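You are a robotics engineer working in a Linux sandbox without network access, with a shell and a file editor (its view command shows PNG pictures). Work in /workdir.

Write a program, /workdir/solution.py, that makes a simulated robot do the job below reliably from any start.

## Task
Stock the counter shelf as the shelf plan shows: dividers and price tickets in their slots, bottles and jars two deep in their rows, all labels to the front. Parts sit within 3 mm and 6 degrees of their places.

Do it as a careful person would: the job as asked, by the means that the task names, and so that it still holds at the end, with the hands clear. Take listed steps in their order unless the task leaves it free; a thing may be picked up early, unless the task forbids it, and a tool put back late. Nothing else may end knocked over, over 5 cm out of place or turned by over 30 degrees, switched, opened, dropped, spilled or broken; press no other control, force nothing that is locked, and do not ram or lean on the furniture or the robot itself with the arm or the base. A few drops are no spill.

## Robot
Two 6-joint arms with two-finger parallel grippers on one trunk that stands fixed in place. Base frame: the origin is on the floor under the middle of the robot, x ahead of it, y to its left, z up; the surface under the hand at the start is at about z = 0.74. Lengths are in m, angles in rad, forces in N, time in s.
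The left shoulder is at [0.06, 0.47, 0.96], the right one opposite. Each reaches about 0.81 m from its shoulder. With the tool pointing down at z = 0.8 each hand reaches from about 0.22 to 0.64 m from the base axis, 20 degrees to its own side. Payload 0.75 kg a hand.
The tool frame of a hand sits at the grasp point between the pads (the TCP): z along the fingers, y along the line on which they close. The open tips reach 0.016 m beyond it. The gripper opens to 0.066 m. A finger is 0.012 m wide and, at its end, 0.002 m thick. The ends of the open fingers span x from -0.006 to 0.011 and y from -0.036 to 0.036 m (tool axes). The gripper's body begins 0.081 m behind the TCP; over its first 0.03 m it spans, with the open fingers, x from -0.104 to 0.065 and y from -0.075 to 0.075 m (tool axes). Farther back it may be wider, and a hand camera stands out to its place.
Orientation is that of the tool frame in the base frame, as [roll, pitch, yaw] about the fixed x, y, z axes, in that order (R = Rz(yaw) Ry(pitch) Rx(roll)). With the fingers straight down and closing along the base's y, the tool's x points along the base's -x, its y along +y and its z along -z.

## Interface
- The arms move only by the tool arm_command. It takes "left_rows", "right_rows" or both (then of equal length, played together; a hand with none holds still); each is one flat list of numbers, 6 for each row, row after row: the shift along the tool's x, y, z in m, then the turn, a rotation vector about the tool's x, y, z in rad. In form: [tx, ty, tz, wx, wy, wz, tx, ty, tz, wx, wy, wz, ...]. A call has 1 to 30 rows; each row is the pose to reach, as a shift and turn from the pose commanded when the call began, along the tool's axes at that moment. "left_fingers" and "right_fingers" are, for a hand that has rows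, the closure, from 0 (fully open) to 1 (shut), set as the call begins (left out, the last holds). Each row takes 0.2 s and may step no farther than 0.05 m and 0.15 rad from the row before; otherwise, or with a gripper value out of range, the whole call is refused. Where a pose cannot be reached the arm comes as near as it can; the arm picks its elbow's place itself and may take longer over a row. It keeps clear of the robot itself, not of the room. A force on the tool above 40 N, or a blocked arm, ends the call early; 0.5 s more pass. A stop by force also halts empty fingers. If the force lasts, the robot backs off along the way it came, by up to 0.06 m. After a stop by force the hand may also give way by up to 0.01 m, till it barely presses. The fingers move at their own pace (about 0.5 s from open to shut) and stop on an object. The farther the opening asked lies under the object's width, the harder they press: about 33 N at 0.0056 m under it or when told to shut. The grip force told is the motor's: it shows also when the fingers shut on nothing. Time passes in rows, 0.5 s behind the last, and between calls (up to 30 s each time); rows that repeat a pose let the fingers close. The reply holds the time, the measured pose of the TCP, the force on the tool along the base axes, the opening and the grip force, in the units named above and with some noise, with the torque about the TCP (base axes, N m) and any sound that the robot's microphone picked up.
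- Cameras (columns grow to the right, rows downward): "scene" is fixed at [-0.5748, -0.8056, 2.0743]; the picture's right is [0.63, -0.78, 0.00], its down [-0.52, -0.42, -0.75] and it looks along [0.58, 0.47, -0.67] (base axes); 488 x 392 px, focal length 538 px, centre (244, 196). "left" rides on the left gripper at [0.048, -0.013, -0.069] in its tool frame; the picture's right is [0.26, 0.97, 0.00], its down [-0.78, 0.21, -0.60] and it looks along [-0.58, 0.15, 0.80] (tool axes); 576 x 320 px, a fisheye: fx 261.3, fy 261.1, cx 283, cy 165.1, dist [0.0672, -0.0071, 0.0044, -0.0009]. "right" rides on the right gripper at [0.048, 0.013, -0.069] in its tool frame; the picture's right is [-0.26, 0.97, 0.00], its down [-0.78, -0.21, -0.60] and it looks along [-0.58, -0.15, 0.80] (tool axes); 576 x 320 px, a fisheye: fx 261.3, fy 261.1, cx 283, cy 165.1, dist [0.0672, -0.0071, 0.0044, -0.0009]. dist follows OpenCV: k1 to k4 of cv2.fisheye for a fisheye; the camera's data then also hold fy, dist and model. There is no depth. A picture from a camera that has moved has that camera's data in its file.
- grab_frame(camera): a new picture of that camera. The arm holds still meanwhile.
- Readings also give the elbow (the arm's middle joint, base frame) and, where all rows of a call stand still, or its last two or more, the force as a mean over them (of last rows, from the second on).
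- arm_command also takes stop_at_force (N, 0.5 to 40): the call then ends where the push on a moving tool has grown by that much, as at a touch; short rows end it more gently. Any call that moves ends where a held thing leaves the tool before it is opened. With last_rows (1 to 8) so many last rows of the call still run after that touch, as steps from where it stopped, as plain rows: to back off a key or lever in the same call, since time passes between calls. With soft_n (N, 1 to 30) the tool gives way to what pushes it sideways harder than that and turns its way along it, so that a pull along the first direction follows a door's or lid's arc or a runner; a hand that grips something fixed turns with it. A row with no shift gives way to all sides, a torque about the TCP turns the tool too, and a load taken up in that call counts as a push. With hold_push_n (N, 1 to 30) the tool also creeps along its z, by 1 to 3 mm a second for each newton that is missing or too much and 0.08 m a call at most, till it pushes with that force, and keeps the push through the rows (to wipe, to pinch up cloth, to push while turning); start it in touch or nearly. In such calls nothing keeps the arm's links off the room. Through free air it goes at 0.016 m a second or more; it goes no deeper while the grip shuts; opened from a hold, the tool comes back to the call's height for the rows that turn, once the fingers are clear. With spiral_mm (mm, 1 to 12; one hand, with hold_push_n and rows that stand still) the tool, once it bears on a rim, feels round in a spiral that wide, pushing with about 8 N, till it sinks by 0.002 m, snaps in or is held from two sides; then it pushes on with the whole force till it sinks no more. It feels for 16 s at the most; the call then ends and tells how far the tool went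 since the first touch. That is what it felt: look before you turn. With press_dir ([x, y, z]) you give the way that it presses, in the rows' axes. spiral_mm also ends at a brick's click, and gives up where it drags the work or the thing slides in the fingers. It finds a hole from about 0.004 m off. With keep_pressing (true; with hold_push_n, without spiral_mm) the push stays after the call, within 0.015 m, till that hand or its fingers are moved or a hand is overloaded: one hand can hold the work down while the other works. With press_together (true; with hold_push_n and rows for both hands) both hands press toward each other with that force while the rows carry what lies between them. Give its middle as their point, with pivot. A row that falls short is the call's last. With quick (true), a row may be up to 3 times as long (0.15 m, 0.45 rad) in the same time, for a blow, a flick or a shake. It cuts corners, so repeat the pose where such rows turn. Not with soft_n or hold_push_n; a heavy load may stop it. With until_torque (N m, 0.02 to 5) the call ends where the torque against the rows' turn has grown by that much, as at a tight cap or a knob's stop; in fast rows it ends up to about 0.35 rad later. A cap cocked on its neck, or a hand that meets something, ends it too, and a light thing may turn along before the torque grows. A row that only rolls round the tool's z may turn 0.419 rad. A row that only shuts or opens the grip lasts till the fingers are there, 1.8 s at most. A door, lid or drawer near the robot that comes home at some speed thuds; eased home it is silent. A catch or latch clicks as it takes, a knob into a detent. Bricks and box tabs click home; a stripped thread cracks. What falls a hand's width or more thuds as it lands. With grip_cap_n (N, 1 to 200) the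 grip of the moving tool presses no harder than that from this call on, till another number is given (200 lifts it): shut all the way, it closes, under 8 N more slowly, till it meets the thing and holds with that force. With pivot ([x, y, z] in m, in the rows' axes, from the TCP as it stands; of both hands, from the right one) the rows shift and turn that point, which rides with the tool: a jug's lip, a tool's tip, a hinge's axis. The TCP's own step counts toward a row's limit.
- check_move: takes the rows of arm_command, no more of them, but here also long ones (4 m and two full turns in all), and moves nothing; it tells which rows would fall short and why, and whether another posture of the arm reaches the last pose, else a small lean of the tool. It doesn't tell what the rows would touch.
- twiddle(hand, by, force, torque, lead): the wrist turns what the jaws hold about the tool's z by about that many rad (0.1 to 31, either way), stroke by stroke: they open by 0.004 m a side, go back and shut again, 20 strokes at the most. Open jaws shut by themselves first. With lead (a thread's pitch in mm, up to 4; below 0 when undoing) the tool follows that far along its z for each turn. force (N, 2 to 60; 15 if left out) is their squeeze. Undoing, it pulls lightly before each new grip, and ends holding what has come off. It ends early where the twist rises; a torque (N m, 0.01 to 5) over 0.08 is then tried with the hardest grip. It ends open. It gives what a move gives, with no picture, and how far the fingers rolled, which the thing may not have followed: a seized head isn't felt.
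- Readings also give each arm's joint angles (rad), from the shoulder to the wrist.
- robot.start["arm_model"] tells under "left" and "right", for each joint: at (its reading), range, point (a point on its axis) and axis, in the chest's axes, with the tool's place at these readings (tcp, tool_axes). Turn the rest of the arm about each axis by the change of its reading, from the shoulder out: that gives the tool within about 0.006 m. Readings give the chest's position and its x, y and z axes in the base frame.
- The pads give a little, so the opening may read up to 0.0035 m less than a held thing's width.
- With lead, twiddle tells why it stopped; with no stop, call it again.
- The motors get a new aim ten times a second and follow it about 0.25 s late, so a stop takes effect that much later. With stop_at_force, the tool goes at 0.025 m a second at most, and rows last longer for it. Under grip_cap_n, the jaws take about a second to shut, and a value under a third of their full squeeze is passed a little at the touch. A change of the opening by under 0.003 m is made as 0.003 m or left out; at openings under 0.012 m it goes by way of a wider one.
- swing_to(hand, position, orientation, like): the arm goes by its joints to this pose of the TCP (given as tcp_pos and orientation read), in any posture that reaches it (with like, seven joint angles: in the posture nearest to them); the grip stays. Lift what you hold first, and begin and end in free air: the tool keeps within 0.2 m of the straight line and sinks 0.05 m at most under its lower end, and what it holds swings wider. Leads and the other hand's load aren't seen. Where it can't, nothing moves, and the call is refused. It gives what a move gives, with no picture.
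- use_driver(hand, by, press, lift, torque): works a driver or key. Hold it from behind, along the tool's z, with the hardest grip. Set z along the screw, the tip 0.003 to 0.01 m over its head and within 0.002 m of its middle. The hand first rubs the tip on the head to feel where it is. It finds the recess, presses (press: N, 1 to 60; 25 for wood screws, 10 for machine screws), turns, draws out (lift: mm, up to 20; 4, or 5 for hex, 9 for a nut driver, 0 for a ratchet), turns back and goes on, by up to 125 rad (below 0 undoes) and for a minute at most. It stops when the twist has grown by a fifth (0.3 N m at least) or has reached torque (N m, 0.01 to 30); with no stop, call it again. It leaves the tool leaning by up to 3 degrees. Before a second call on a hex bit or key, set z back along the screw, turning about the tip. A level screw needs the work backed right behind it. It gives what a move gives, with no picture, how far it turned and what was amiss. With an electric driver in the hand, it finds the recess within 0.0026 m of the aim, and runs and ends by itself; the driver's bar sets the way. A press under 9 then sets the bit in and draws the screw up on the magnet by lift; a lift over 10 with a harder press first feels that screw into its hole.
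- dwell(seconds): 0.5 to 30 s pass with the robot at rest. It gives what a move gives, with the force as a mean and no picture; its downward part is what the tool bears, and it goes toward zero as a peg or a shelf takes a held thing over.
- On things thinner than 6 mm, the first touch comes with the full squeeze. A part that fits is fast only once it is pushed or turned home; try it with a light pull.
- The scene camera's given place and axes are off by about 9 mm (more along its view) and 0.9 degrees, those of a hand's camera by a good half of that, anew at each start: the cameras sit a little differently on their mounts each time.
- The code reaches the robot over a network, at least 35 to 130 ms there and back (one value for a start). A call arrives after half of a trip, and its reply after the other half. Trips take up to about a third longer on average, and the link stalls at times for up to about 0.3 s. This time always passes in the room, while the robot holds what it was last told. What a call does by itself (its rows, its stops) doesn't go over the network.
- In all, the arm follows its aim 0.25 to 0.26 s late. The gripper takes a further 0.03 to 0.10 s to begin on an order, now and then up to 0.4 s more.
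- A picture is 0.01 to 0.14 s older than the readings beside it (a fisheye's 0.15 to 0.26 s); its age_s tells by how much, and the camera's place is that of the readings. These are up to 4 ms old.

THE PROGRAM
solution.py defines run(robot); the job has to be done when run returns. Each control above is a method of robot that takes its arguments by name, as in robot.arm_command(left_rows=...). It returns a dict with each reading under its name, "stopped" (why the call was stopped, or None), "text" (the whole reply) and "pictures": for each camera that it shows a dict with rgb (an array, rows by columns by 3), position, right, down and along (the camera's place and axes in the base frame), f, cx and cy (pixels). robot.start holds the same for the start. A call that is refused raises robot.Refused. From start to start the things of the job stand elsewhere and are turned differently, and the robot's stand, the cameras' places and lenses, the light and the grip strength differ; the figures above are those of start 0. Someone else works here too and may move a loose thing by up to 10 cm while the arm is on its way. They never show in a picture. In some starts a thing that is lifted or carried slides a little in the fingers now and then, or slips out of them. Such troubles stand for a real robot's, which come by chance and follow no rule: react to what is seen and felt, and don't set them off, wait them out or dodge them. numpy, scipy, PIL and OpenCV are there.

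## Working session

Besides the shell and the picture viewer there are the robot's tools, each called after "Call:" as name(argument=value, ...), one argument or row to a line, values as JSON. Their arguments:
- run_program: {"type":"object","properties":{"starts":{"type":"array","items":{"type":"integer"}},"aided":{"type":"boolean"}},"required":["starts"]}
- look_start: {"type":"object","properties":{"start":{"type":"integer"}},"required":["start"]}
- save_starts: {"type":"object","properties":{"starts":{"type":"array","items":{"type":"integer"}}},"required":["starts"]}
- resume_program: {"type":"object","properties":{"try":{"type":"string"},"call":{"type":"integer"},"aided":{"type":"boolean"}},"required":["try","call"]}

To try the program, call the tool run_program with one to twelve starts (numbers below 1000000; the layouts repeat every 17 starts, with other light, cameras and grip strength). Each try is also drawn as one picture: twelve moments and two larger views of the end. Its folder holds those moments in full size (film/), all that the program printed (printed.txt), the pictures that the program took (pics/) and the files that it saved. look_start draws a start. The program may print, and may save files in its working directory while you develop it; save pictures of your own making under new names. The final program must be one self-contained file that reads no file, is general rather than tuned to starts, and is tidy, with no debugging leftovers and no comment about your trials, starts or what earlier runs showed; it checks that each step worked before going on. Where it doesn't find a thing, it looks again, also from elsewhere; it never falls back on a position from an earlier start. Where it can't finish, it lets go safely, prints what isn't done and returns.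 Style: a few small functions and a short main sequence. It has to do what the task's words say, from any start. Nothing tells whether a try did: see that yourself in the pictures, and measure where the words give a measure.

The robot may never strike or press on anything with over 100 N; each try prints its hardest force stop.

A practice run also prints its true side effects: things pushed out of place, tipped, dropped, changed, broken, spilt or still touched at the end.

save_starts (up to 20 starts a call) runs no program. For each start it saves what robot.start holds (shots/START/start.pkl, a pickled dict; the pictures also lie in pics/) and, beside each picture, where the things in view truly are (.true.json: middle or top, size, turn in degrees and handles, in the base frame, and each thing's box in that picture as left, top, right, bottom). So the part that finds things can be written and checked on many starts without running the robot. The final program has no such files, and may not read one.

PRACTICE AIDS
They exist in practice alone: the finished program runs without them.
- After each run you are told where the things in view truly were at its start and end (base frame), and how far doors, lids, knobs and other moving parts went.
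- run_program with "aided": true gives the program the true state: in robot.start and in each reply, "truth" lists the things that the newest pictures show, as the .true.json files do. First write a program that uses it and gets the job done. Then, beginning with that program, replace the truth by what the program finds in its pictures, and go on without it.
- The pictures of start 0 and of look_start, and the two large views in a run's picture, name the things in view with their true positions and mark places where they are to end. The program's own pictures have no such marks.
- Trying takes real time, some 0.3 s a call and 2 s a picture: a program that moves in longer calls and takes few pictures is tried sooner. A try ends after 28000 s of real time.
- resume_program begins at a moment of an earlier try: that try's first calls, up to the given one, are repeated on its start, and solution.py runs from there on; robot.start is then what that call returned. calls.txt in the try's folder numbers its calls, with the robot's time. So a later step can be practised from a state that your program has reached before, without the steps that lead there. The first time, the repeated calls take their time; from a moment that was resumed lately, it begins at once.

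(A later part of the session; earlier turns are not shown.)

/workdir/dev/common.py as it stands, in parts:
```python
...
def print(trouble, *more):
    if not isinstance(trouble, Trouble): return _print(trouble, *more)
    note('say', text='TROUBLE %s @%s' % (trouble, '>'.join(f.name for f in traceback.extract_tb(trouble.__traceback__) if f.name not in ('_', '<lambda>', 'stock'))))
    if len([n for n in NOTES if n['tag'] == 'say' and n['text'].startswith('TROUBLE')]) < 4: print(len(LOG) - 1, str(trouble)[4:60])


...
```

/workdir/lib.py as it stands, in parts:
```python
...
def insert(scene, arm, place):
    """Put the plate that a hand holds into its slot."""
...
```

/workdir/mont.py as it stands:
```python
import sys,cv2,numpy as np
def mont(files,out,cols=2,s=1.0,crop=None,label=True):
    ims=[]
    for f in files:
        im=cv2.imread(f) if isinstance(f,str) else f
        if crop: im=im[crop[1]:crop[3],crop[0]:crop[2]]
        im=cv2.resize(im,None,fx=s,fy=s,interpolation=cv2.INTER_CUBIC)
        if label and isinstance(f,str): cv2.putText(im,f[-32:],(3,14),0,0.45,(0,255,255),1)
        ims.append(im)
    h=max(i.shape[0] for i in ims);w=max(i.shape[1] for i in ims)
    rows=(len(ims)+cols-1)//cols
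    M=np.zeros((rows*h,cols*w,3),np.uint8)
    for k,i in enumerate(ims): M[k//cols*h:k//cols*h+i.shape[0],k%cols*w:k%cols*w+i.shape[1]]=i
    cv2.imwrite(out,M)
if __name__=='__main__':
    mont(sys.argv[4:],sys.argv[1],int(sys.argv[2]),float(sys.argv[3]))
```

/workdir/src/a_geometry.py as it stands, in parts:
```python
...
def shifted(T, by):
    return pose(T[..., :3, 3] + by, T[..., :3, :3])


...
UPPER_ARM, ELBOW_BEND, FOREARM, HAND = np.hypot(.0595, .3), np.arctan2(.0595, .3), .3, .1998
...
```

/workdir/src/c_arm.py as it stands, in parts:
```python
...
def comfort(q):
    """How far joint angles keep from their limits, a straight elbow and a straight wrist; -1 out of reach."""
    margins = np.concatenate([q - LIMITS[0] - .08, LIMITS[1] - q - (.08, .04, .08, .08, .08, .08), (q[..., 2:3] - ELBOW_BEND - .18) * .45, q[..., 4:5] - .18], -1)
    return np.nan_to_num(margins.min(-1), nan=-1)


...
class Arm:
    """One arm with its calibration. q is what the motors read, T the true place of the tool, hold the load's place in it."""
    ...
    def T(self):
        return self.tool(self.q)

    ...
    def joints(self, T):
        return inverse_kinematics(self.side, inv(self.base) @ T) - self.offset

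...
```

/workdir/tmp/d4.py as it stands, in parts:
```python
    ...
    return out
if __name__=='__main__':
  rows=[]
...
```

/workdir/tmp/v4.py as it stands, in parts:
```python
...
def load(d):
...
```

Call:
run_program(
  starts=[162,163,164,165,166,167,168,169,170,171,172,177],
  aided=false,
)

```text
start 162: the program ran to its end; ended at 1553 s after 668 calls; force stops 0; side effects: none; picture: runs/027_start162/film.png
truly, at the start (base frame, m): shelf divider middle [0.404, 0.447, 0.778], turned -34.0 degrees; shelf divider middle [0.383, 0.415, 0.778], turned -34.0 degrees; shelf divider middle [0.362, 0.384, 0.778], turned -34.0 degrees; shelf divider middle [0.34, 0.352, 0.778], turned -34.0 degrees; herb price ticket middle [0.313, 0.167, 0.772], turned -81.0 degrees; cheese price ticket middle [0.327, 0.085, 0.772], turned -81.0 degrees; coriander price ticket middle [0.34, 0.003, 0.772], turned -81.0 degrees; tandoori price ticket middle [0.354, -0.079, 0.772], turned -81.0 degrees; coriander sauce bottle middle [0.605, 0.353, 0.842], turned -20.0 degrees; coriander sauce bottle middle [0.649, 0.291, 0.842], turned -65.0 degrees; coriander sauce bottle middle [0.667, 0.397, 0.842], turned -105.0 degrees; coriander sauce bottle middle [0.711, 0.335, 0.842], turned -35.0 degrees; herb dip jar middle [0.385, -0.204, 0.788], turned -143.0 degrees; tandoori dip jar middle [0.352, -0.281, 0.788], turned -98.0 degrees; cheese dip jar middle [0.463, -0.237, 0.788], turned -73.0 degrees; herb dip jar middle [0.431, -0.314, 0.788], turned -108.0 degrees
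truly, at the end (base frame, m): shelf divider middle [0.52, -0.045, 0.788], turned 0.0 degrees; shelf divider middle [0.52, 0.035, 0.788], turned -180.0 degrees; shelf divider middle [0.52, 0.115, 0.788], turned -180.0 degrees; shelf divider middle [0.52, 0.195, 0.788], turned 180.0 degrees; herb price ticket middle [0.44, -0.005, 0.794], turned -90.0 degrees; cheese price ticket middle [0.44, -0.085, 0.794], turned -90.0 degrees; coriander price ticket middle [0.44, 0.195, 0.794], turned -90.0 degrees; tandoori price ticket middle [0.44, 0.075, 0.794], turned -90.0 degrees; coriander sauce bottle middle [0.555, 0.155, 0.868], turned -93.0 degrees; coriander sauce bottle middle [0.554, 0.236, 0.868], turned -91.0 degrees; coriander sauce bottle middle [0.485, 0.156, 0.868], turned -91.0 degrees; coriander sauce bottle middle [0.485, 0.235, 0.868], turned -91.0 degrees; herb dip jar middle [0.555, -0.005, 0.814], turned -89.0 degrees; tandoori dip jar middle [0.556, 0.075, 0.814], turned -88.0 degrees; cheese dip jar middle [0.556, -0.085, 0.814], turned -91.0 degrees; herb dip jar middle [0.485, -0.004, 0.814], turned -89.0 degrees

start 163: the program ran to its end; ended at 2004 s after 821 calls; force stops 0; side effects: none; picture: runs/027_start163/film.png
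truly, at the start (base frame, m): shelf divider middle [0.477, 0.423, 0.778], turned -16.0 degrees; shelf divider middle [0.466, 0.387, 0.778], turned -16.0 degrees; shelf divider middle [0.455, 0.35, 0.778], turned -16.0 degrees; shelf divider middle [0.445, 0.314, 0.778], turned -16.0 degrees; herb price ticket middle [0.444, 0.184, 0.772], turned -87.0 degrees; cheese price ticket middle [0.449, 0.102, 0.772], turned -87.0 degrees; coriander price ticket middle [0.454, 0.019, 0.772], turned -87.0 degrees; tandoori price ticket middle [0.459, -0.064, 0.772], turned -87.0 degrees; coriander sauce bottle middle [0.748, 0.378, 0.842], turned -58.0 degrees; coriander sauce bottle middle [0.744, 0.302, 0.842], turned -103.0 degrees; coriander sauce bottle middle [0.824, 0.374, 0.842], turned -143.0 degrees; coriander sauce bottle middle [0.82, 0.298, 0.842], turned -73.0 degrees; herb dip jar middle [0.486, -0.253, 0.788], turned -127.0 degrees; tandoori dip jar middle [0.476, -0.337, 0.788], turned -82.0 degrees; cheese dip jar middle [0.57, -0.264, 0.788], turned -57.0 degrees; herb dip jar middle [0.56, -0.347, 0.788], turned -92.0 degrees
truly, at the end (base frame, m): shelf divider middle [0.62, -0.095, 0.788], turned 180.0 degrees; shelf divider middle [0.62, -0.015, 0.788], turned -180.0 degrees; shelf divider middle [0.62, 0.065, 0.788], turned 0.0 degrees; shelf divider middle [0.62, 0.145, 0.788], turned 0.0 degrees; herb price ticket middle [0.54, -0.055, 0.794], turned -90.0 degrees; cheese price ticket middle [0.54, -0.135, 0.794], turned -90.0 degrees; coriander price ticket middle [0.54, 0.145, 0.794], turned -90.0 degrees; tandoori price ticket middle [0.54, 0.025, 0.794], turned -90.0 degrees; coriander sauce bottle middle [0.656, 0.184, 0.868], turned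 -92.0 degrees; coriander sauce bottle middle [0.655, 0.106, 0.868], turned -90.0 degrees; coriander sauce bottle middle [0.585, 0.185, 0.868], turned -89.0 degrees; coriander sauce bottle middle [0.584, 0.105, 0.868], turned -90.0 degrees; herb dip jar middle [0.657, -0.055, 0.814], turned -90.0 degrees; tandoori dip jar middle [0.655, 0.024, 0.814], turned -89.0 degrees; cheese dip jar middle [0.656, -0.134, 0.814], turned -87.0 degrees; herb dip jar middle [0.586, -0.055, 0.814], turned -91.0 degrees

start 164: the program ran to its end; ended at 2035 s after 866 calls; force stops 0; side effects: none; picture: runs/027_start164/film.png
truly, at the start (base frame, m): shelf divider middle [0.54, 0.442, 0.778], turned -1.0 degrees; shelf divider middle [0.54, 0.404, 0.778], turned -1.0 degrees; shelf divider middle [0.54, 0.366, 0.778], turned -1.0 degrees; shelf divider middle [0.539, 0.328, 0.778], turned -1.0 degrees; herb price ticket middle [0.467, 0.182, 0.772], turned -92.0 degrees; cheese price ticket middle [0.463, 0.099, 0.772], turned -92.0 degrees; coriander price ticket middle [0.459, 0.016, 0.772], turned -92.0 degrees; tandoori price ticket middle [0.456, -0.067, 0.772], turned -92.0 degrees; coriander sauce bottle middle [0.711, 0.402, 0.842], turned -76.0 degrees; coriander sauce bottle middle [0.684, 0.331, 0.842], turned -121.0 degrees; coriander sauce bottle middle [0.782, 0.375, 0.842], turned -161.0 degrees; coriander sauce bottle middle [0.755, 0.304, 0.842], turned -91.0 degrees; herb dip jar middle [0.497, -0.273, 0.788], turned -136.0 degrees; tandoori dip jar middle [0.473, -0.353, 0.788], turned -91.0 degrees; cheese dip jar middle [0.578, -0.296, 0.788], turned -66.0 degrees; herb dip jar middle [0.555, -0.377, 0.788], turned -101.0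 degrees
truly, at the end (base frame, m): shelf divider middle [0.62, 0.065, 0.788], turned 0.0 degrees; shelf divider middle [0.62, -0.015, 0.788], turned 180.0 degrees; shelf divider middle [0.62, -0.095, 0.788], turned 180.0 degrees; shelf divider middle [0.62, 0.145, 0.788], turned 0.0 degrees; herb price ticket middle [0.54, -0.055, 0.794], turned -90.0 degrees; cheese price ticket middle [0.54, -0.135, 0.794], turned -90.0 degrees; coriander price ticket middle [0.54, 0.145, 0.794], turned -90.0 degrees; tandoori price ticket middle [0.54, 0.025, 0.794], turned -90.0 degrees; coriander sauce bottle middle [0.656, 0.183, 0.868], turned -91.0 degrees; coriander sauce bottle middle [0.655, 0.104, 0.868], turned -89.0 degrees; coriander sauce bottle middle [0.585, 0.184, 0.868], turned -86.0 degrees; coriander sauce bottle middle [0.586, 0.105, 0.868], turned -90.0 degrees; herb dip jar middle [0.655, -0.055, 0.814], turned -89.0 degrees; tandoori dip jar middle [0.654, 0.025, 0.814], turned -91.0 degrees; cheese dip jar middle [0.654, -0.134, 0.814], turned -90.0 degrees; herb dip jar middle [0.586, -0.054, 0.814], turned -88.0 degrees

start 165: the program ran to its end; ended at 1846 s after 789 calls; force stops 0; side effects: none; picture: runs/027_start165/film.png
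truly, at the start (base frame, m): shelf divider middle [0.457, 0.368, 0.778], turned -6.0 degrees; shelf divider middle [0.454, 0.33, 0.778], turned -6.0 degrees; shelf divider middle [0.45, 0.293, 0.778], turned -6.0 degrees; shelf divider middle [0.446, 0.255, 0.778], turned -6.0 degrees; herb price ticket middle [0.385, 0.125, 0.772], turned -97.0 degrees; cheese price ticket middle [0.375, 0.043, 0.772], turned -97.0 degrees; coriander price ticket middle [0.365, -0.039, 0.772], turned -97.0 degrees; tandoori price ticket middle [0.355, -0.122, 0.772], turned -97.0 degrees; coriander sauce bottle middle [0.638, 0.324, 0.842], turned -71.0 degrees; coriander sauce bottle middle [0.617, 0.251, 0.842], turned -116.0 degrees; coriander sauce bottle middle [0.711, 0.303, 0.842], turned -156.0 degrees; coriander sauce bottle middle [0.69, 0.23, 0.842], turned -86.0 degrees; herb dip jar middle [0.421, -0.321, 0.788], turned -142.0 degrees; tandoori dip jar middle [0.389, -0.399, 0.788], turned -97.0 degrees; cheese dip jar middle [0.5, -0.354, 0.788], turned -72.0 degrees; herb dip jar middle [0.468, -0.432, 0.788], turned -107.0 degrees
truly, at the end (base frame, m): shelf divider middle [0.57, -0.145, 0.788], turned 180.0 degrees; shelf divider middle [0.57, -0.065, 0.788], turned 180.0 degrees; shelf divider middle [0.57, 0.015, 0.788], turned 0.0 degrees; shelf divider middle [0.57, 0.095, 0.788], turned 0.0 degrees; herb price ticket middle [0.49, -0.105, 0.794], turned -90.0 degrees; cheese price ticket middle [0.49, -0.185, 0.794], turned -90.0 degrees; coriander price ticket middle [0.49, 0.095, 0.794], turned -90.0 degrees; tandoori price ticket middle [0.49, -0.025, 0.794], turned -90.0 degrees; coriander sauce bottle middle [0.606, 0.134, 0.868], turned -92.0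 degrees; coriander sauce bottle middle [0.607, 0.054, 0.868], turned -90.0 degrees; coriander sauce bottle middle [0.534, 0.134, 0.868], turned -90.0 degrees; coriander sauce bottle middle [0.536, 0.055, 0.868], turned -91.0 degrees; herb dip jar middle [0.606, -0.106, 0.814], turned -91.0 degrees; tandoori dip jar middle [0.605, -0.026, 0.814], turned -90.0 degrees; cheese dip jar middle [0.605, -0.186, 0.814], turned -90.0 degrees; herb dip jar middle [0.536, -0.105, 0.814], turned -95.0 degrees

start 166: the program ran to its end; ended at 1520 s after 657 calls; force stops 0; side effects: none; picture: runs/027_start166/film.png
truly, at the start (base frame, m): shelf divider middle [0.366, 0.268, 0.778], turned 9.0 degrees; shelf divider middle [0.372, 0.231, 0.778], turned 9.0 degrees; shelf divider middle [0.378, 0.193, 0.778], turned 9.0 degrees; shelf divider middle [0.384, 0.156, 0.778], turned 9.0 degrees; herb price ticket middle [0.309, 0.054, 0.772], turned -92.0 degrees; cheese price ticket middle [0.307, -0.029, 0.772], turned -92.0 degrees; coriander price ticket middle [0.305, -0.112, 0.772], turned -92.0 degrees; tandoori price ticket middle [0.302, -0.195, 0.772], turned -92.0 degrees; coriander sauce bottle middle [0.611, 0.285, 0.842], turned -71.0 degrees; coriander sauce bottle middle [0.59, 0.212, 0.842], turned -116.0 degrees; coriander sauce bottle middle [0.684, 0.264, 0.842], turned -156.0 degrees; coriander sauce bottle middle [0.662, 0.191, 0.842], turned -86.0 degrees; herb dip jar middle [0.466, -0.373, 0.788], turned -141.0 degrees; tandoori dip jar middle [0.436, -0.451, 0.788], turned -96.0 degrees; cheese dip jar middle [0.546, -0.403, 0.788], turned -71.0 degrees; herb dip jar middle [0.516, -0.482, 0.788], turned -106.0 degrees
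truly, at the end (base frame, m): shelf divider middle [0.52, 0.045, 0.788], turned 0.0 degrees; shelf divider middle [0.52, -0.035, 0.788], turned 0.0 degrees; shelf divider middle [0.52, -0.115, 0.788], turned 180.0 degrees; shelf divider middle [0.52, -0.195, 0.788], turned 180.0 degrees; herb price ticket middle [0.44, -0.155, 0.794], turned -90.0 degrees; cheese price ticket middle [0.44, -0.235, 0.794], turned -90.0 degrees; coriander price ticket middle [0.44, 0.045, 0.794], turned -90.0 degrees; tandoori price ticket middle [0.44, -0.075, 0.794], turned -90.0 degrees; coriander sauce bottle middle [0.554, 0.085, 0.868], turned -91.0 degrees; coriander sauce bottle middle [0.556, 0.005, 0.868], turned -89.0 degrees; coriander sauce bottle middle [0.486, 0.084, 0.868], turned -89.0 degrees; coriander sauce bottle middle [0.487, 0.005, 0.868], turned -91.0 degrees; herb dip jar middle [0.555, -0.155, 0.814], turned -90.0 degrees; tandoori dip jar middle [0.556, -0.075, 0.814], turned -89.0 degrees; cheese dip jar middle [0.557, -0.235, 0.814], turned -90.0 degrees; herb dip jar middle [0.484, -0.155, 0.814], turned -90.0 degrees
the left arm has stopped: stopped in row 7 (left hand): the held thing left the tool; the commanded pose is now the measured one

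start 167: the program ran to its end; ended at 1581 s after 669 calls; force stops 0; side effects: none; picture: runs/027_start167/film.png
truly, at the start (base frame, m): shelf divider middle [0.429, 0.357, 0.778], turned -23.0 degrees; shelf divider middle [0.414, 0.322, 0.778], turned -23.0 degrees; shelf divider middle [0.399, 0.287, 0.778], turned -23.0 degrees; shelf divider middle [0.384, 0.252, 0.778], turned -23.0 degrees; herb price ticket middle [0.356, 0.114, 0.772], turned -83.0 degrees; cheese price ticket middle [0.366, 0.031, 0.772], turned -83.0 degrees; coriander price ticket middle [0.376, -0.051, 0.772], turned -83.0 degrees; tandoori price ticket middle [0.386, -0.134, 0.772], turned -83.0 degrees; coriander sauce bottle middle [0.642, 0.346, 0.842], turned -68.0 degrees; coriander sauce bottle middle [0.625, 0.272, 0.842], turned -113.0 degrees; coriander sauce bottle middle [0.716, 0.329, 0.842], turned -153.0 degrees; coriander sauce bottle middle [0.699, 0.255, 0.842], turned -83.0 degrees; herb dip jar middle [0.356, -0.365, 0.788], turned -110.0 degrees; tandoori dip jar middle [0.371, -0.448, 0.788], turned -65.0 degrees; cheese dip jar middle [0.44, -0.35, 0.788], turned -40.0 degrees; herb dip jar middle [0.455, -0.432, 0.788], turned -75.0 degrees
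truly, at the end (base frame, m): shelf divider middle [0.52, -0.145, 0.788], turned 180.0 degrees; shelf divider middle [0.52, -0.065, 0.788], turned 180.0 degrees; shelf divider middle [0.52, 0.015, 0.788], turned -180.0 degrees; shelf divider middle [0.52, 0.095, 0.788], turned -180.0 degrees; herb price ticket middle [0.44, -0.105, 0.794], turned -90.0 degrees; cheese price ticket middle [0.44, -0.185, 0.794], turned -90.0 degrees; coriander price ticket middle [0.44, 0.095, 0.794], turned -90.0 degrees; tandoori price ticket middle [0.44, -0.025, 0.794], turned -90.0 degrees; coriander sauce bottle middle [0.555, 0.136, 0.868], turned -92.0 degrees; coriander sauce bottle middle [0.555, 0.054, 0.868], turned -92.0 degrees; coriander sauce bottle middle [0.485, 0.135, 0.868], turned -88.0 degrees; coriander sauce bottle middle [0.485, 0.056, 0.868], turned -91.0 degrees; herb dip jar middle [0.555, -0.105, 0.814], turned -90.0 degrees; tandoori dip jar middle [0.555, -0.024, 0.814], turned -89.0 degrees; cheese dip jar middle [0.555, -0.184, 0.814], turned -90.0 degrees; herb dip jar middle [0.485, -0.104, 0.814], turned -89.0 degrees

start 168: the program ran to its end; ended at 9 s after 3 calls; force stops 0; side effects: none; picture: runs/027_start168/film.png
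truly, at the start (base frame, m): shelf divider middle [0.343, 0.463, 0.778], turned 2.0 degrees; shelf divider middle [0.344, 0.425, 0.778], turned 2.0 degrees; shelf divider middle [0.346, 0.387, 0.778], turned 2.0 degrees; shelf divider middle [0.347, 0.349, 0.778], turned 2.0 degrees; herb price ticket middle [0.319, 0.151, 0.772], turned -76.0 degrees; cheese price ticket middle [0.34, 0.071, 0.772], turned -76.0 degrees; coriander price ticket middle [0.361, -0.009, 0.772], turned -76.0 degrees; tandoori price ticket middle [0.381, -0.09, 0.772], turned -76.0 degrees; coriander sauce bottle middle [0.503, 0.432, 0.842], turned -53.0 degrees; coriander sauce bottle middle [0.506, 0.356, 0.842], turned -98.0 degrees; coriander sauce bottle middle [0.579, 0.435, 0.842], turned -138.0 degrees; coriander sauce bottle middle [0.582, 0.359, 0.842], turned -68.0 degrees; herb dip jar middle [0.415, -0.23, 0.788], turned -122.0 degrees; tandoori dip jar middle [0.413, -0.314, 0.788], turned -77.0 degrees; cheese dip jar middle [0.5, -0.232, 0.788], turned -52.0 degrees; herb dip jar middle [0.498, -0.316, 0.788], turned -87.0 degrees
truly, at the end (base frame, m): shelf divider middle [0.343, 0.463, 0.778], turned 2.0 degrees; shelf divider middle [0.344, 0.425, 0.778], turned 2.0 degrees; shelf divider middle [0.346, 0.387, 0.778], turned 2.0 degrees; shelf divider middle [0.347, 0.349, 0.778], turned 2.0 degrees; herb price ticket middle [0.319, 0.151, 0.772], turned -76.0 degrees; cheese price ticket middle [0.34, 0.071, 0.772], turned -76.0 degrees; coriander price ticket middle [0.361, -0.009, 0.772], turned -76.0 degrees; tandoori price ticket middle [0.381, -0.09, 0.772], turned -76.0 degrees; coriander sauce bottle middle [0.503, 0.432, 0.842], turned -53.0 degrees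; coriander sauce bottle middle [0.506, 0.356, 0.842], turned -98.0 degrees; coriander sauce bottle middle [0.579, 0.435, 0.842], turned -138.0 degrees; coriander sauce bottle middle [0.582, 0.359, 0.842], turned -68.0 degrees; herb dip jar middle [0.415, -0.23, 0.788], turned -122.0 degrees; tandoori dip jar middle [0.413, -0.314, 0.788], turned -77.0 degrees; cheese dip jar middle [0.5, -0.232, 0.788], turned -52.0 degrees; herb dip jar middle [0.498, -0.316, 0.788], turned -87.0 degrees
an arm does not reach that far
Not done: 4 of the 4 dividers.
Not done: 4 of the 4 tickets.
Not done: 4 of the 4 bottles.
Not done: 6 of the 6 jars.

start 169: the program ran to its end; ended at 1601 s after 720 calls; force stops 0; side effects: none; picture: runs/027_start169/film.png
truly, at the start (base frame, m): shelf divider middle [0.346, 0.282, 0.778], turned -3.0 degrees; shelf divider middle [0.344, 0.244, 0.778], turned -3.0 degrees; shelf divider middle [0.343, 0.207, 0.778], turned -3.0 degrees; shelf divider middle [0.341, 0.169, 0.778], turned -3.0 degrees; herb price ticket middle [0.327, 0.082, 0.772], turned -87.0 degrees; cheese price ticket middle [0.332, -0.001, 0.772], turned -87.0 degrees; coriander price ticket middle [0.337, -0.084, 0.772], turned -87.0 degrees; tandoori price ticket middle [0.342, -0.167, 0.772], turned -87.0 degrees; coriander sauce bottle middle [0.5, 0.302, 0.842], turned -50.0 degrees; coriander sauce bottle middle [0.507, 0.226, 0.842], turned -95.0 degrees; coriander sauce bottle middle [0.576, 0.309, 0.842], turned -135.0 degrees; coriander sauce bottle middle [0.582, 0.233, 0.842], turned -65.0 degrees; herb dip jar middle [0.324, -0.418, 0.788], turned -105.0 degrees; tandoori dip jar middle [0.346, -0.499, 0.788], turned -60.0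 degrees; cheese dip jar middle [0.406, -0.396, 0.788], turned -35.0 degrees; herb dip jar middle [0.428, -0.477, 0.788], turned -70.0 degrees
truly, at the end (base frame, m): shelf divider middle [0.52, -0.195, 0.788], turned 180.0 degrees; shelf divider middle [0.52, -0.115, 0.788], turned 180.0 degrees; shelf divider middle [0.52, -0.035, 0.788], turned 0.0 degrees; shelf divider middle [0.52, 0.045, 0.788], turned -180.0 degrees; herb price ticket middle [0.44, -0.155, 0.794], turned -90.0 degrees; cheese price ticket middle [0.44, -0.235, 0.794], turned -90.0 degrees; coriander price ticket middle [0.44, 0.045, 0.794], turned -90.0 degrees; tandoori price ticket middle [0.44, -0.075, 0.794], turned -90.0 degrees; coriander sauce bottle middle [0.555, 0.005, 0.868], turned -91.0 degrees; coriander sauce bottle middle [0.556, 0.085, 0.868], turned -88.0 degrees; coriander sauce bottle middle [0.486, 0.006, 0.868], turned -90.0 degrees; coriander sauce bottle middle [0.485, 0.085, 0.868], turned -89.0 degrees; herb dip jar middle [0.556, -0.155, 0.814], turned -90.0 degrees; tandoori dip jar middle [0.556, -0.076, 0.814], turned -90.0 degrees; cheese dip jar middle [0.555, -0.235, 0.814], turned -89.0 degrees; herb dip jar middle [0.484, -0.155, 0.814], turned -90.0 degrees

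start 170: the program ran to its end; ended at 1625 s after 701 calls; force stops 0; side effects: none; picture: runs/027_start170/film.png
truly, at the start (base frame, m): shelf divider middle [0.411, 0.341, 0.778], turned 13.0 degrees; shelf divider middle [0.42, 0.304, 0.778], turned 13.0 degrees; shelf divider middle [0.429, 0.267, 0.778], turned 13.0 degrees; shelf divider middle [0.437, 0.23, 0.778], turned 13.0 degrees; herb price ticket middle [0.378, 0.078, 0.772], turned -98.0 degrees; cheese price ticket middle [0.366, -0.004, 0.772], turned -98.0 degrees; coriander price ticket middle [0.354, -0.087, 0.772], turned -98.0 degrees; tandoori price ticket middle [0.343, -0.169, 0.772], turned -98.0 degrees; coriander sauce bottle middle [0.619, 0.32, 0.842], turned -69.0 degrees; coriander sauce bottle middle [0.6, 0.247, 0.842], turned -114.0 degrees; coriander sauce bottle middle [0.692, 0.301, 0.842], turned -154.0 degrees; coriander sauce bottle middle [0.673, 0.228, 0.842], turned -84.0 degrees; herb dip jar middle [0.382, -0.296, 0.788], turned -136.0 degrees; tandoori dip jar middle [0.359, -0.377, 0.788], turned -91.0 degrees; cheese dip jar middle [0.464, -0.319, 0.788], turned -66.0 degrees; herb dip jar middle [0.441, -0.4, 0.788], turned -101.0 degrees
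truly, at the end (base frame, m): shelf divider middle [0.52, 0.095, 0.788], turned 0.0 degrees; shelf divider middle [0.52, 0.015, 0.788], turned 0.0 degrees; shelf divider middle [0.52, -0.065, 0.788], turned 180.0 degrees; shelf divider middle [0.52, -0.145, 0.788], turned 180.0 degrees; herb price ticket middle [0.44, -0.105, 0.794], turned -90.0 degrees; cheese price ticket middle [0.44, -0.185, 0.794], turned -90.0 degrees; coriander price ticket middle [0.44, 0.095, 0.794], turned -90.0 degrees; tandoori price ticket middle [0.44, -0.025, 0.794], turned -90.0 degrees; coriander sauce bottle middle [0.554, 0.135, 0.868], turned -90.0 degrees; coriander sauce bottle middle [0.555, 0.054, 0.868], turned -90.0 degrees; coriander sauce bottle middle [0.485, 0.135, 0.868], turned -88.0 degrees; coriander sauce bottle middle [0.486, 0.055, 0.868], turned -90.0 degrees; herb dip jar middle [0.554, -0.106, 0.814], turned -90.0 degrees; tandoori dip jar middle [0.555, -0.025, 0.814], turned -88.0 degrees; cheese dip jar middle [0.556, -0.185, 0.814], turned -92.0 degrees; herb dip jar middle [0.485, -0.106, 0.814], turned -90.0 degrees

start 171: the program ran to its end; ended at 1365 s after 594 calls; force stops 0; side effects: none; picture: runs/027_start171/film.png
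truly, at the start (base frame, m): shelf divider middle [0.355, 0.382, 0.778], turned 5.0 degrees; shelf divider middle [0.358, 0.344, 0.778], turned 5.0 degrees; shelf divider middle [0.361, 0.307, 0.778], turned 5.0 degrees; shelf divider middle [0.364, 0.269, 0.778], turned 5.0 degrees; herb price ticket middle [0.297, 0.141, 0.772], turned -92.0 degrees; cheese price ticket middle [0.295, 0.058, 0.772], turned -92.0 degrees; coriander price ticket middle [0.293, -0.025, 0.772], turned -92.0 degrees; tandoori price ticket middle [0.291, -0.108, 0.772], turned -92.0 degrees; coriander sauce bottle middle [0.584, 0.395, 0.842], turned -51.0 degrees; coriander sauce bottle middle [0.589, 0.319, 0.842], turned -96.0 degrees; coriander sauce bottle middle [0.659, 0.4, 0.842], turned -136.0 degrees; coriander sauce bottle middle [0.665, 0.325, 0.842], turned -66.0 degrees; herb dip jar middle [0.36, -0.272, 0.788], turned -126.0 degrees; tandoori dip jar middle [0.352, -0.355, 0.788], turned -81.0 degrees; cheese dip jar middle [0.445, -0.281, 0.788], turned -56.0 degrees; herb dip jar middle [0.436, -0.364, 0.788], turned -91.0 degrees
truly, at the end (base frame, m): shelf divider middle [0.52, 0.145, 0.788], turned -180.0 degrees; shelf divider middle [0.52, 0.065, 0.788], turned 180.0 degrees; shelf divider middle [0.52, -0.015, 0.788], turned 0.0 degrees; shelf divider middle [0.52, -0.095, 0.788], turned 180.0 degrees; herb price ticket middle [0.44, -0.055, 0.794], turned -90.0 degrees; cheese price ticket middle [0.44, -0.135, 0.794], turned -90.0 degrees; coriander price ticket middle [0.44, 0.145, 0.794], turned -90.0 degrees; tandoori price ticket middle [0.44, 0.025, 0.794], turned -90.0 degrees; coriander sauce bottle middle [0.555, 0.105, 0.868], turned -91.0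 degrees; coriander sauce bottle middle [0.555, 0.185, 0.868], turned -90.0 degrees; coriander sauce bottle middle [0.484, 0.106, 0.868], turned -90.0 degrees; coriander sauce bottle middle [0.486, 0.185, 0.868], turned -90.0 degrees; herb dip jar middle [0.555, -0.056, 0.814], turned -90.0 degrees; tandoori dip jar middle [0.556, 0.026, 0.814], turned -90.0 degrees; cheese dip jar middle [0.556, -0.136, 0.814], turned -91.0 degrees; herb dip jar middle [0.484, -0.055, 0.814], turned -90.0 degrees

start 172: the program ran to its end; ended at 1797 s after 773 calls; force stops 0; side effects: none; picture: runs/027_start172/film.png
truly, at the start (base frame, m): shelf divider middle [0.362, 0.271, 0.778], turned -6.0 degrees; shelf divider middle [0.358, 0.233, 0.778], turned -6.0 degrees; shelf divider middle [0.354, 0.195, 0.778], turned -6.0 degrees; shelf divider middle [0.35, 0.158, 0.778], turned -6.0 degrees; herb price ticket middle [0.359, -0.047, 0.772], turned -90.0 degrees; cheese price ticket middle [0.359, -0.13, 0.772], turned -90.0 degrees; coriander price ticket middle [0.358, -0.213, 0.772], turned -90.0 degrees; tandoori price ticket middle [0.358, -0.296, 0.772], turned -90.0 degrees; coriander sauce bottle middle [0.614, 0.132, 0.842], turned -22.0 degrees; coriander sauce bottle middle [0.656, 0.068, 0.842], turned -67.0 degrees; coriander sauce bottle middle [0.678, 0.173, 0.842], turned -107.0 degrees; coriander sauce bottle middle [0.72, 0.11, 0.842], turned -37.0 degrees; herb dip jar middle [0.405, -0.483, 0.788], turned -104.0 degrees; tandoori dip jar middle [0.427, -0.563, 0.788], turned -59.0 degrees; cheese dip jar middle [0.487, -0.46, 0.788], turned -34.0 degrees; herb dip jar middle [0.509, -0.541, 0.788], turned -69.0 degrees
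truly, at the end (base frame, m): shelf divider middle [0.52, -0.245, 0.788], turned 180.0 degrees; shelf divider middle [0.52, -0.165, 0.788], turned -180.0 degrees; shelf divider middle [0.52, -0.085, 0.788], turned -180.0 degrees; shelf divider middle [0.52, -0.005, 0.788], turned 0.0 degrees; herb price ticket middle [0.44, -0.205, 0.794], turned -90.0 degrees; cheese price ticket middle [0.44, -0.285, 0.794], turned -90.0 degrees; coriander price ticket middle [0.44, -0.005, 0.794], turned -90.0 degrees; tandoori price ticket middle [0.44, -0.125, 0.794], turned -90.0 degrees; coriander sauce bottle middle [0.556, -0.045, 0.868], turned -92.0 degrees; coriander sauce bottle middle [0.555, 0.035, 0.868], turned -89.0 degrees; coriander sauce bottle middle [0.485, -0.046, 0.868], turned -89.0 degrees; coriander sauce bottle middle [0.485, 0.036, 0.868], turned -92.0 degrees; herb dip jar middle [0.556, -0.206, 0.814], turned -90.0 degrees; tandoori dip jar middle [0.556, -0.125, 0.814], turned -89.0 degrees; cheese dip jar middle [0.556, -0.284, 0.814], turned -90.0 degrees; herb dip jar middle [0.486, -0.205, 0.814], turned -89.0 degrees

start 177: the program ran to its end; ended at 2026 s after 844 calls; force stops 0; side effects: none; picture: runs/027_start177/film.png
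truly, at the start (base frame, m): shelf divider middle [0.401, 0.286, 0.778], turned 15.0 degrees; shelf divider middle [0.411, 0.249, 0.778], turned 15.0 degrees; shelf divider middle [0.421, 0.212, 0.778], turned 15.0 degrees; shelf divider middle [0.431, 0.175, 0.778], turned 15.0 degrees; herb price ticket middle [0.408, 0.058, 0.772], turned -84.0 degrees; cheese price ticket middle [0.416, -0.025, 0.772], turned -84.0 degrees; coriander price ticket middle [0.425, -0.107, 0.772], turned -84.0 degrees; tandoori price ticket middle [0.433, -0.19, 0.772], turned -84.0 degrees; coriander sauce bottle middle [0.664, 0.286, 0.842], turned -41.0 degrees; coriander sauce bottle middle [0.683, 0.213, 0.842], turned -86.0 degrees; coriander sauce bottle middle [0.738, 0.305, 0.842], turned -126.0 degrees; coriander sauce bottle middle [0.757, 0.231, 0.842], turned -56.0 degrees; herb dip jar middle [0.47, -0.337, 0.788], turned -154.0 degrees; tandoori dip jar middle [0.423, -0.406, 0.788], turned -109.0 degrees; cheese dip jar middle [0.541, -0.384, 0.788], turned -84.0 degrees; herb dip jar middle [0.494, -0.454, 0.788], turned -119.0 degrees
truly, at the end (base frame, m): shelf divider middle [0.57, -0.115, 0.788], turned 180.0 degrees; shelf divider middle [0.57, 0.045, 0.788], turned 0.0 degrees; shelf divider middle [0.57, -0.035, 0.788], turned 180.0 degrees; shelf divider middle [0.57, -0.195, 0.788], turned 180.0 degrees; herb price ticket middle [0.49, -0.155, 0.794], turned -90.0 degrees; cheese price ticket middle [0.49, -0.235, 0.794], turned -90.0 degrees; coriander price ticket middle [0.49, 0.045, 0.794], turned -90.0 degrees; tandoori price ticket middle [0.49, -0.075, 0.794], turned -90.0 degrees; coriander sauce bottle middle [0.606, 0.005, 0.868],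 turned -91.0 degrees; coriander sauce bottle middle [0.604, 0.085, 0.868], turned -91.0 degrees; coriander sauce bottle middle [0.534, 0.006, 0.868], turned -89.0 degrees; coriander sauce bottle middle [0.535, 0.084, 0.868], turned -91.0 degrees; herb dip jar middle [0.606, -0.156, 0.814], turned -90.0 degrees; tandoori dip jar middle [0.605, -0.074, 0.814], turned -90.0 degrees; cheese dip jar middle [0.605, -0.235, 0.814], turned -90.0 degrees; herb dip jar middle [0.535, -0.155, 0.814], turned -90.0 degrees
the left arm has stopped: stopped in row 6 (left hand): the held thing left the tool; the commanded pose is now the measured one
the left arm has stopped: stopped in row 10 (left hand): the held thing left the tool; the commanded pose is now the measured one
the left arm has stopped: stopped in row 10 (left hand): the held thing left the tool; the commanded pose is now the measured one
the right arm has stopped: stopped in row 10 (right hand): the held thing left the tool; the commanded pose is now the measured one
```

```bash
cd /workdir; export OMP_NUM_THREADS=1 OPENBLAS_NUM_THREADS=1; cat runs/027_start168/calls.txt; ls runs/027_start168 runs/027_start168/pics; ls shots | tr '\n' ' '
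```

```text
1 0.9 s swing_to
2 3.3 s arm_command
3 9.2 s arm_command
runs/027_start168:
calls.txt
film
film.png
pics
printed.txt
solution.py

runs/027_start168/pics:
000_left.json
000_left.png
000_right.json
000_right.png
000_scene.json
000_scene.png
0 1 10 11 12 13 14 15 16 2 3 4 5 6 7 8 9 
```

Call:
save_starts(
  starts=[168],
)

```text
shots/168: start.pkl, pics/000_scene.true.json, pics/000_right.true.json, pics/000_left.true.json
```

```bash
cd /workdir; export OMP_NUM_THREADS=1 OPENBLAS_NUM_THREADS=1; cat > tmp/e1.py <<'E'
import sys;sys.path.insert(0,'/workdir')
from off import *
class R:
    def __init__(s,st): s.start=st
st=pickle.load(open('shots/168/start.pkl','rb'))
for k in st:
    if k not in('pictures','text','arm_model','truth'): print(k,st[k])
for h in('left','right'):
    a=Arm(R(st),h);print(h,a.q,a.joints(shifted(a.T,Z*max(1.06-a.T[2,3],0))),comfort(a.q))
rows=[]
for d in sorted(glob.glob('runs/0[012]*/log.pkl')):
    s=pickle.load(open(d,'rb'))[0][0][2]
    for h in('left','right'):
        a=Arm(R(s),h);w=np.linalg.norm(a.T[:3,3]+Z*max(1.06-a.T[2,3],0)-HAND*a.T[:3,2]-a.shoulder);rows.append([w,*a.T[:3,3]*(1,a.side,1),a.T[2,2]])
print(np.percentile(rows,[0,5,50,95,100],axis=0),len(rows))
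E
python3 tmp/e1.py
```

```text
stopped None
time 0.0
left_tcp_pos [0.4197, 0.3487, 1.0471]
left_orientation [3.138, -0.009, -3.141]
left_force [-0.3, -0.1, -0.2]
left_ft_torque [-0.01, 0.02, 0.0]
left_opening 0.0661
left_finger_force 0.1
left_joint angles [0.325, 0.075, 0.0, 1.52, 0.0, 1.557, 0.325]
left_elbow [0.138, 0.444, 1.255]
right_tcp_pos [0.3532, -0.0219, 1.0167]
right_orientation [-3.13, -0.009, -3.14]
right_force [-0.6, 0.0, -0.1]
right_ft_torque [-0.02, 0.01, 0.0]
right_opening 0.0661
right_finger_force 0.0
right_joint angles [0.991, 0.754, 0.0, 0.553, 0.002, 1.85, 0.99]
right_elbow [0.196, -0.262, 1.138]
chest position [-0.0001, 0.0001, 0.96]
chest axes [[1.0, 0.0004, 0.0], [-0.0004, 1.0, 0.0], [0.0, 0.0, 1.0]]
left [0.3251 0.0757 1.5205 0.0001 1.557  0.325 ] [0.3251 0.0755 1.4782 0.0001 1.5995 0.325 ] 0.21301673730973297
right [0.9908 0.7537 0.5526 0.0019 1.8497 0.99  ] [0.9908    nan    nan    nan    nan    nan] -0.07965005422907583Traceback (most recent call last):
  File "/workdir/tmp/e1.py", line 12, in <module>
    s=pickle.load(open(d,'rb'))[0][0][2]
      ~~~~~~~~~~~~~~~~~~~~~~~~~~~~^^^
KeyError: 0
```

View /workdir/runs/027_start168/pics/000_scene.png

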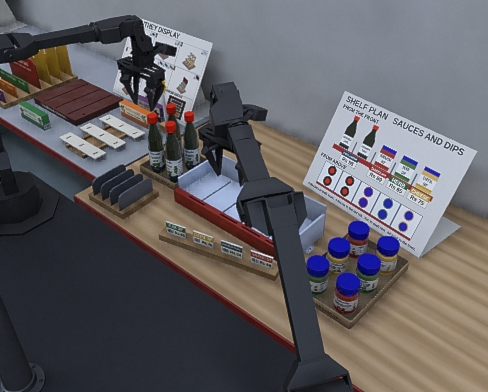

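```bash
cd /workdir; export OMP_NUM_THREADS=1 OPENBLAS_NUM_THREADS=1; cat > tmp/e2.py <<'E'
import sys;sys.path.insert(0,'/workdir')
from off import *
class R:
    def __init__(s,st): s.start=st
S={}
for d in sorted(glob.glob('runs/0[012]*/log.pkl')):
    try: s=pickle.load(open(d,'rb'))[0][0][2];s['left_tcp_pos'];S[int(d.split('start')[1].split('/')[0])]=s
    except Exception: pass
for d in glob.glob('shots/*/start.pkl'): S[int(d.split('/')[1])]=pickle.load(open(d,'rb'))
rows=[];D=[]
for k,s in S.items():
    for h in('left','right'):
        a=Arm(R(s),h);w=np.linalg.norm(a.T[:3,3]+Z*max(1.06-a.T[2,3],0)-HAND*a.T[:3,2]-a.shoulder);rows.append([w,*a.T[:3,3]*(1,a.side,1),a.T[2,2],*a.q,a.opening])
    D.append(np.linalg.norm(np.subtract(s['left_tcp_pos'],s['right_tcp_pos'])))
if __name__=='__main__':
    print('reach x y z Rzz q.. opening');print(np.percentile(rows,[0,2,50,98,100],axis=0).round(3),len(rows),min(D))
E
python3 tmp/e2.py
```

```text
reach x y z Rzz q.. opening
[[ 0.444  0.26   0.022  0.993 -1.     0.25  -0.114  0.553 -0.002  1.426  0.25   0.066]
 [ 0.462  0.263  0.037  0.993 -1.     0.45  -0.092  0.832 -0.002  1.438  0.449  0.066]
 [ 0.523  0.336  0.131  1.035 -1.     0.9    0.236  1.322  0.     1.605  0.898  0.066]
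 [ 0.59   0.418  0.32   1.122 -1.     1.079  0.571  1.659  0.003  1.804  1.079  0.066]
 [ 0.616  0.428  0.376  1.124 -1.     1.094  0.754  1.813  0.003  1.854  1.094  0.066]] 214 0.20785028265556918
```

Call:
save_starts(
  starts=[1000,1001,1002,1003,1004,1005,1006,1007,1008,1009,1010,1011,1012,1013,1014,1015,1016,1017,1018,1019],
)

```text
shots/1000: start.pkl, pics/000_scene.true.json, pics/000_right.true.json, pics/000_left.true.json
shots/1001: start.pkl, pics/000_scene.true.json, pics/000_right.true.json, pics/000_left.true.json
shots/1002: start.pkl, pics/000_scene.true.json, pics/000_right.true.json, pics/000_left.true.json
shots/1003: start.pkl, pics/000_scene.true.json, pics/000_right.true.json, pics/000_left.true.json
shots/1004: start.pkl, pics/000_scene.true.json, pics/000_right.true.json, pics/000_left.true.json
shots/1005: start.pkl, pics/000_scene.true.json, pics/000_right.true.json, pics/000_left.true.json
shots/1006: start.pkl, pics/000_scene.true.json, pics/000_right.true.json, pics/000_left.true.json
shots/1007: start.pkl, pics/000_scene.true.json, pics/000_right.true.json, pics/000_left.true.json
shots/1008: start.pkl, pics/000_scene.true.json, pics/000_right.true.json, pics/000_left.true.json
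shots/1009: start.pkl, pics/000_scene.true.json, pics/000_right.true.json, pics/000_left.true.json
shots/1010: start.pkl, pics/000_scene.true.json, pics/000_right.true.json, pics/000_left.true.json
shots/1011: start.pkl, pics/000_scene.true.json, pics/000_right.true.json, pics/000_left.true.json
shots/1012: start.pkl, pics/000_scene.true.json, pics/000_right.true.json, pics/000_left.true.json
shots/1013: start.pkl, pics/000_scene.true.json, pics/000_right.true.json, pics/000_left.true.json
shots/1014: start.pkl, pics/000_scene.true.json, pics/000_right.true.json, pics/000_left.true.json
shots/1015: start.pkl, pics/000_scene.true.json, pics/000_right.true.json, pics/000_left.true.json
shots/1016: start.pkl, pics/000_scene.true.json, pics/000_right.true.json, pics/000_left.true.json
shots/1017: start.pkl, pics/000_scene.true.json, pics/000_right.true.json, pics/000_left.true.json
shots/1018: start.pkl, pics/000_scene.true.json, pics/000_right.true.json, pics/000_left.true.json
shots/1019: start.pkl, pics/000_scene.true.json, pics/000_right.true.json, pics/000_left.true.json
```

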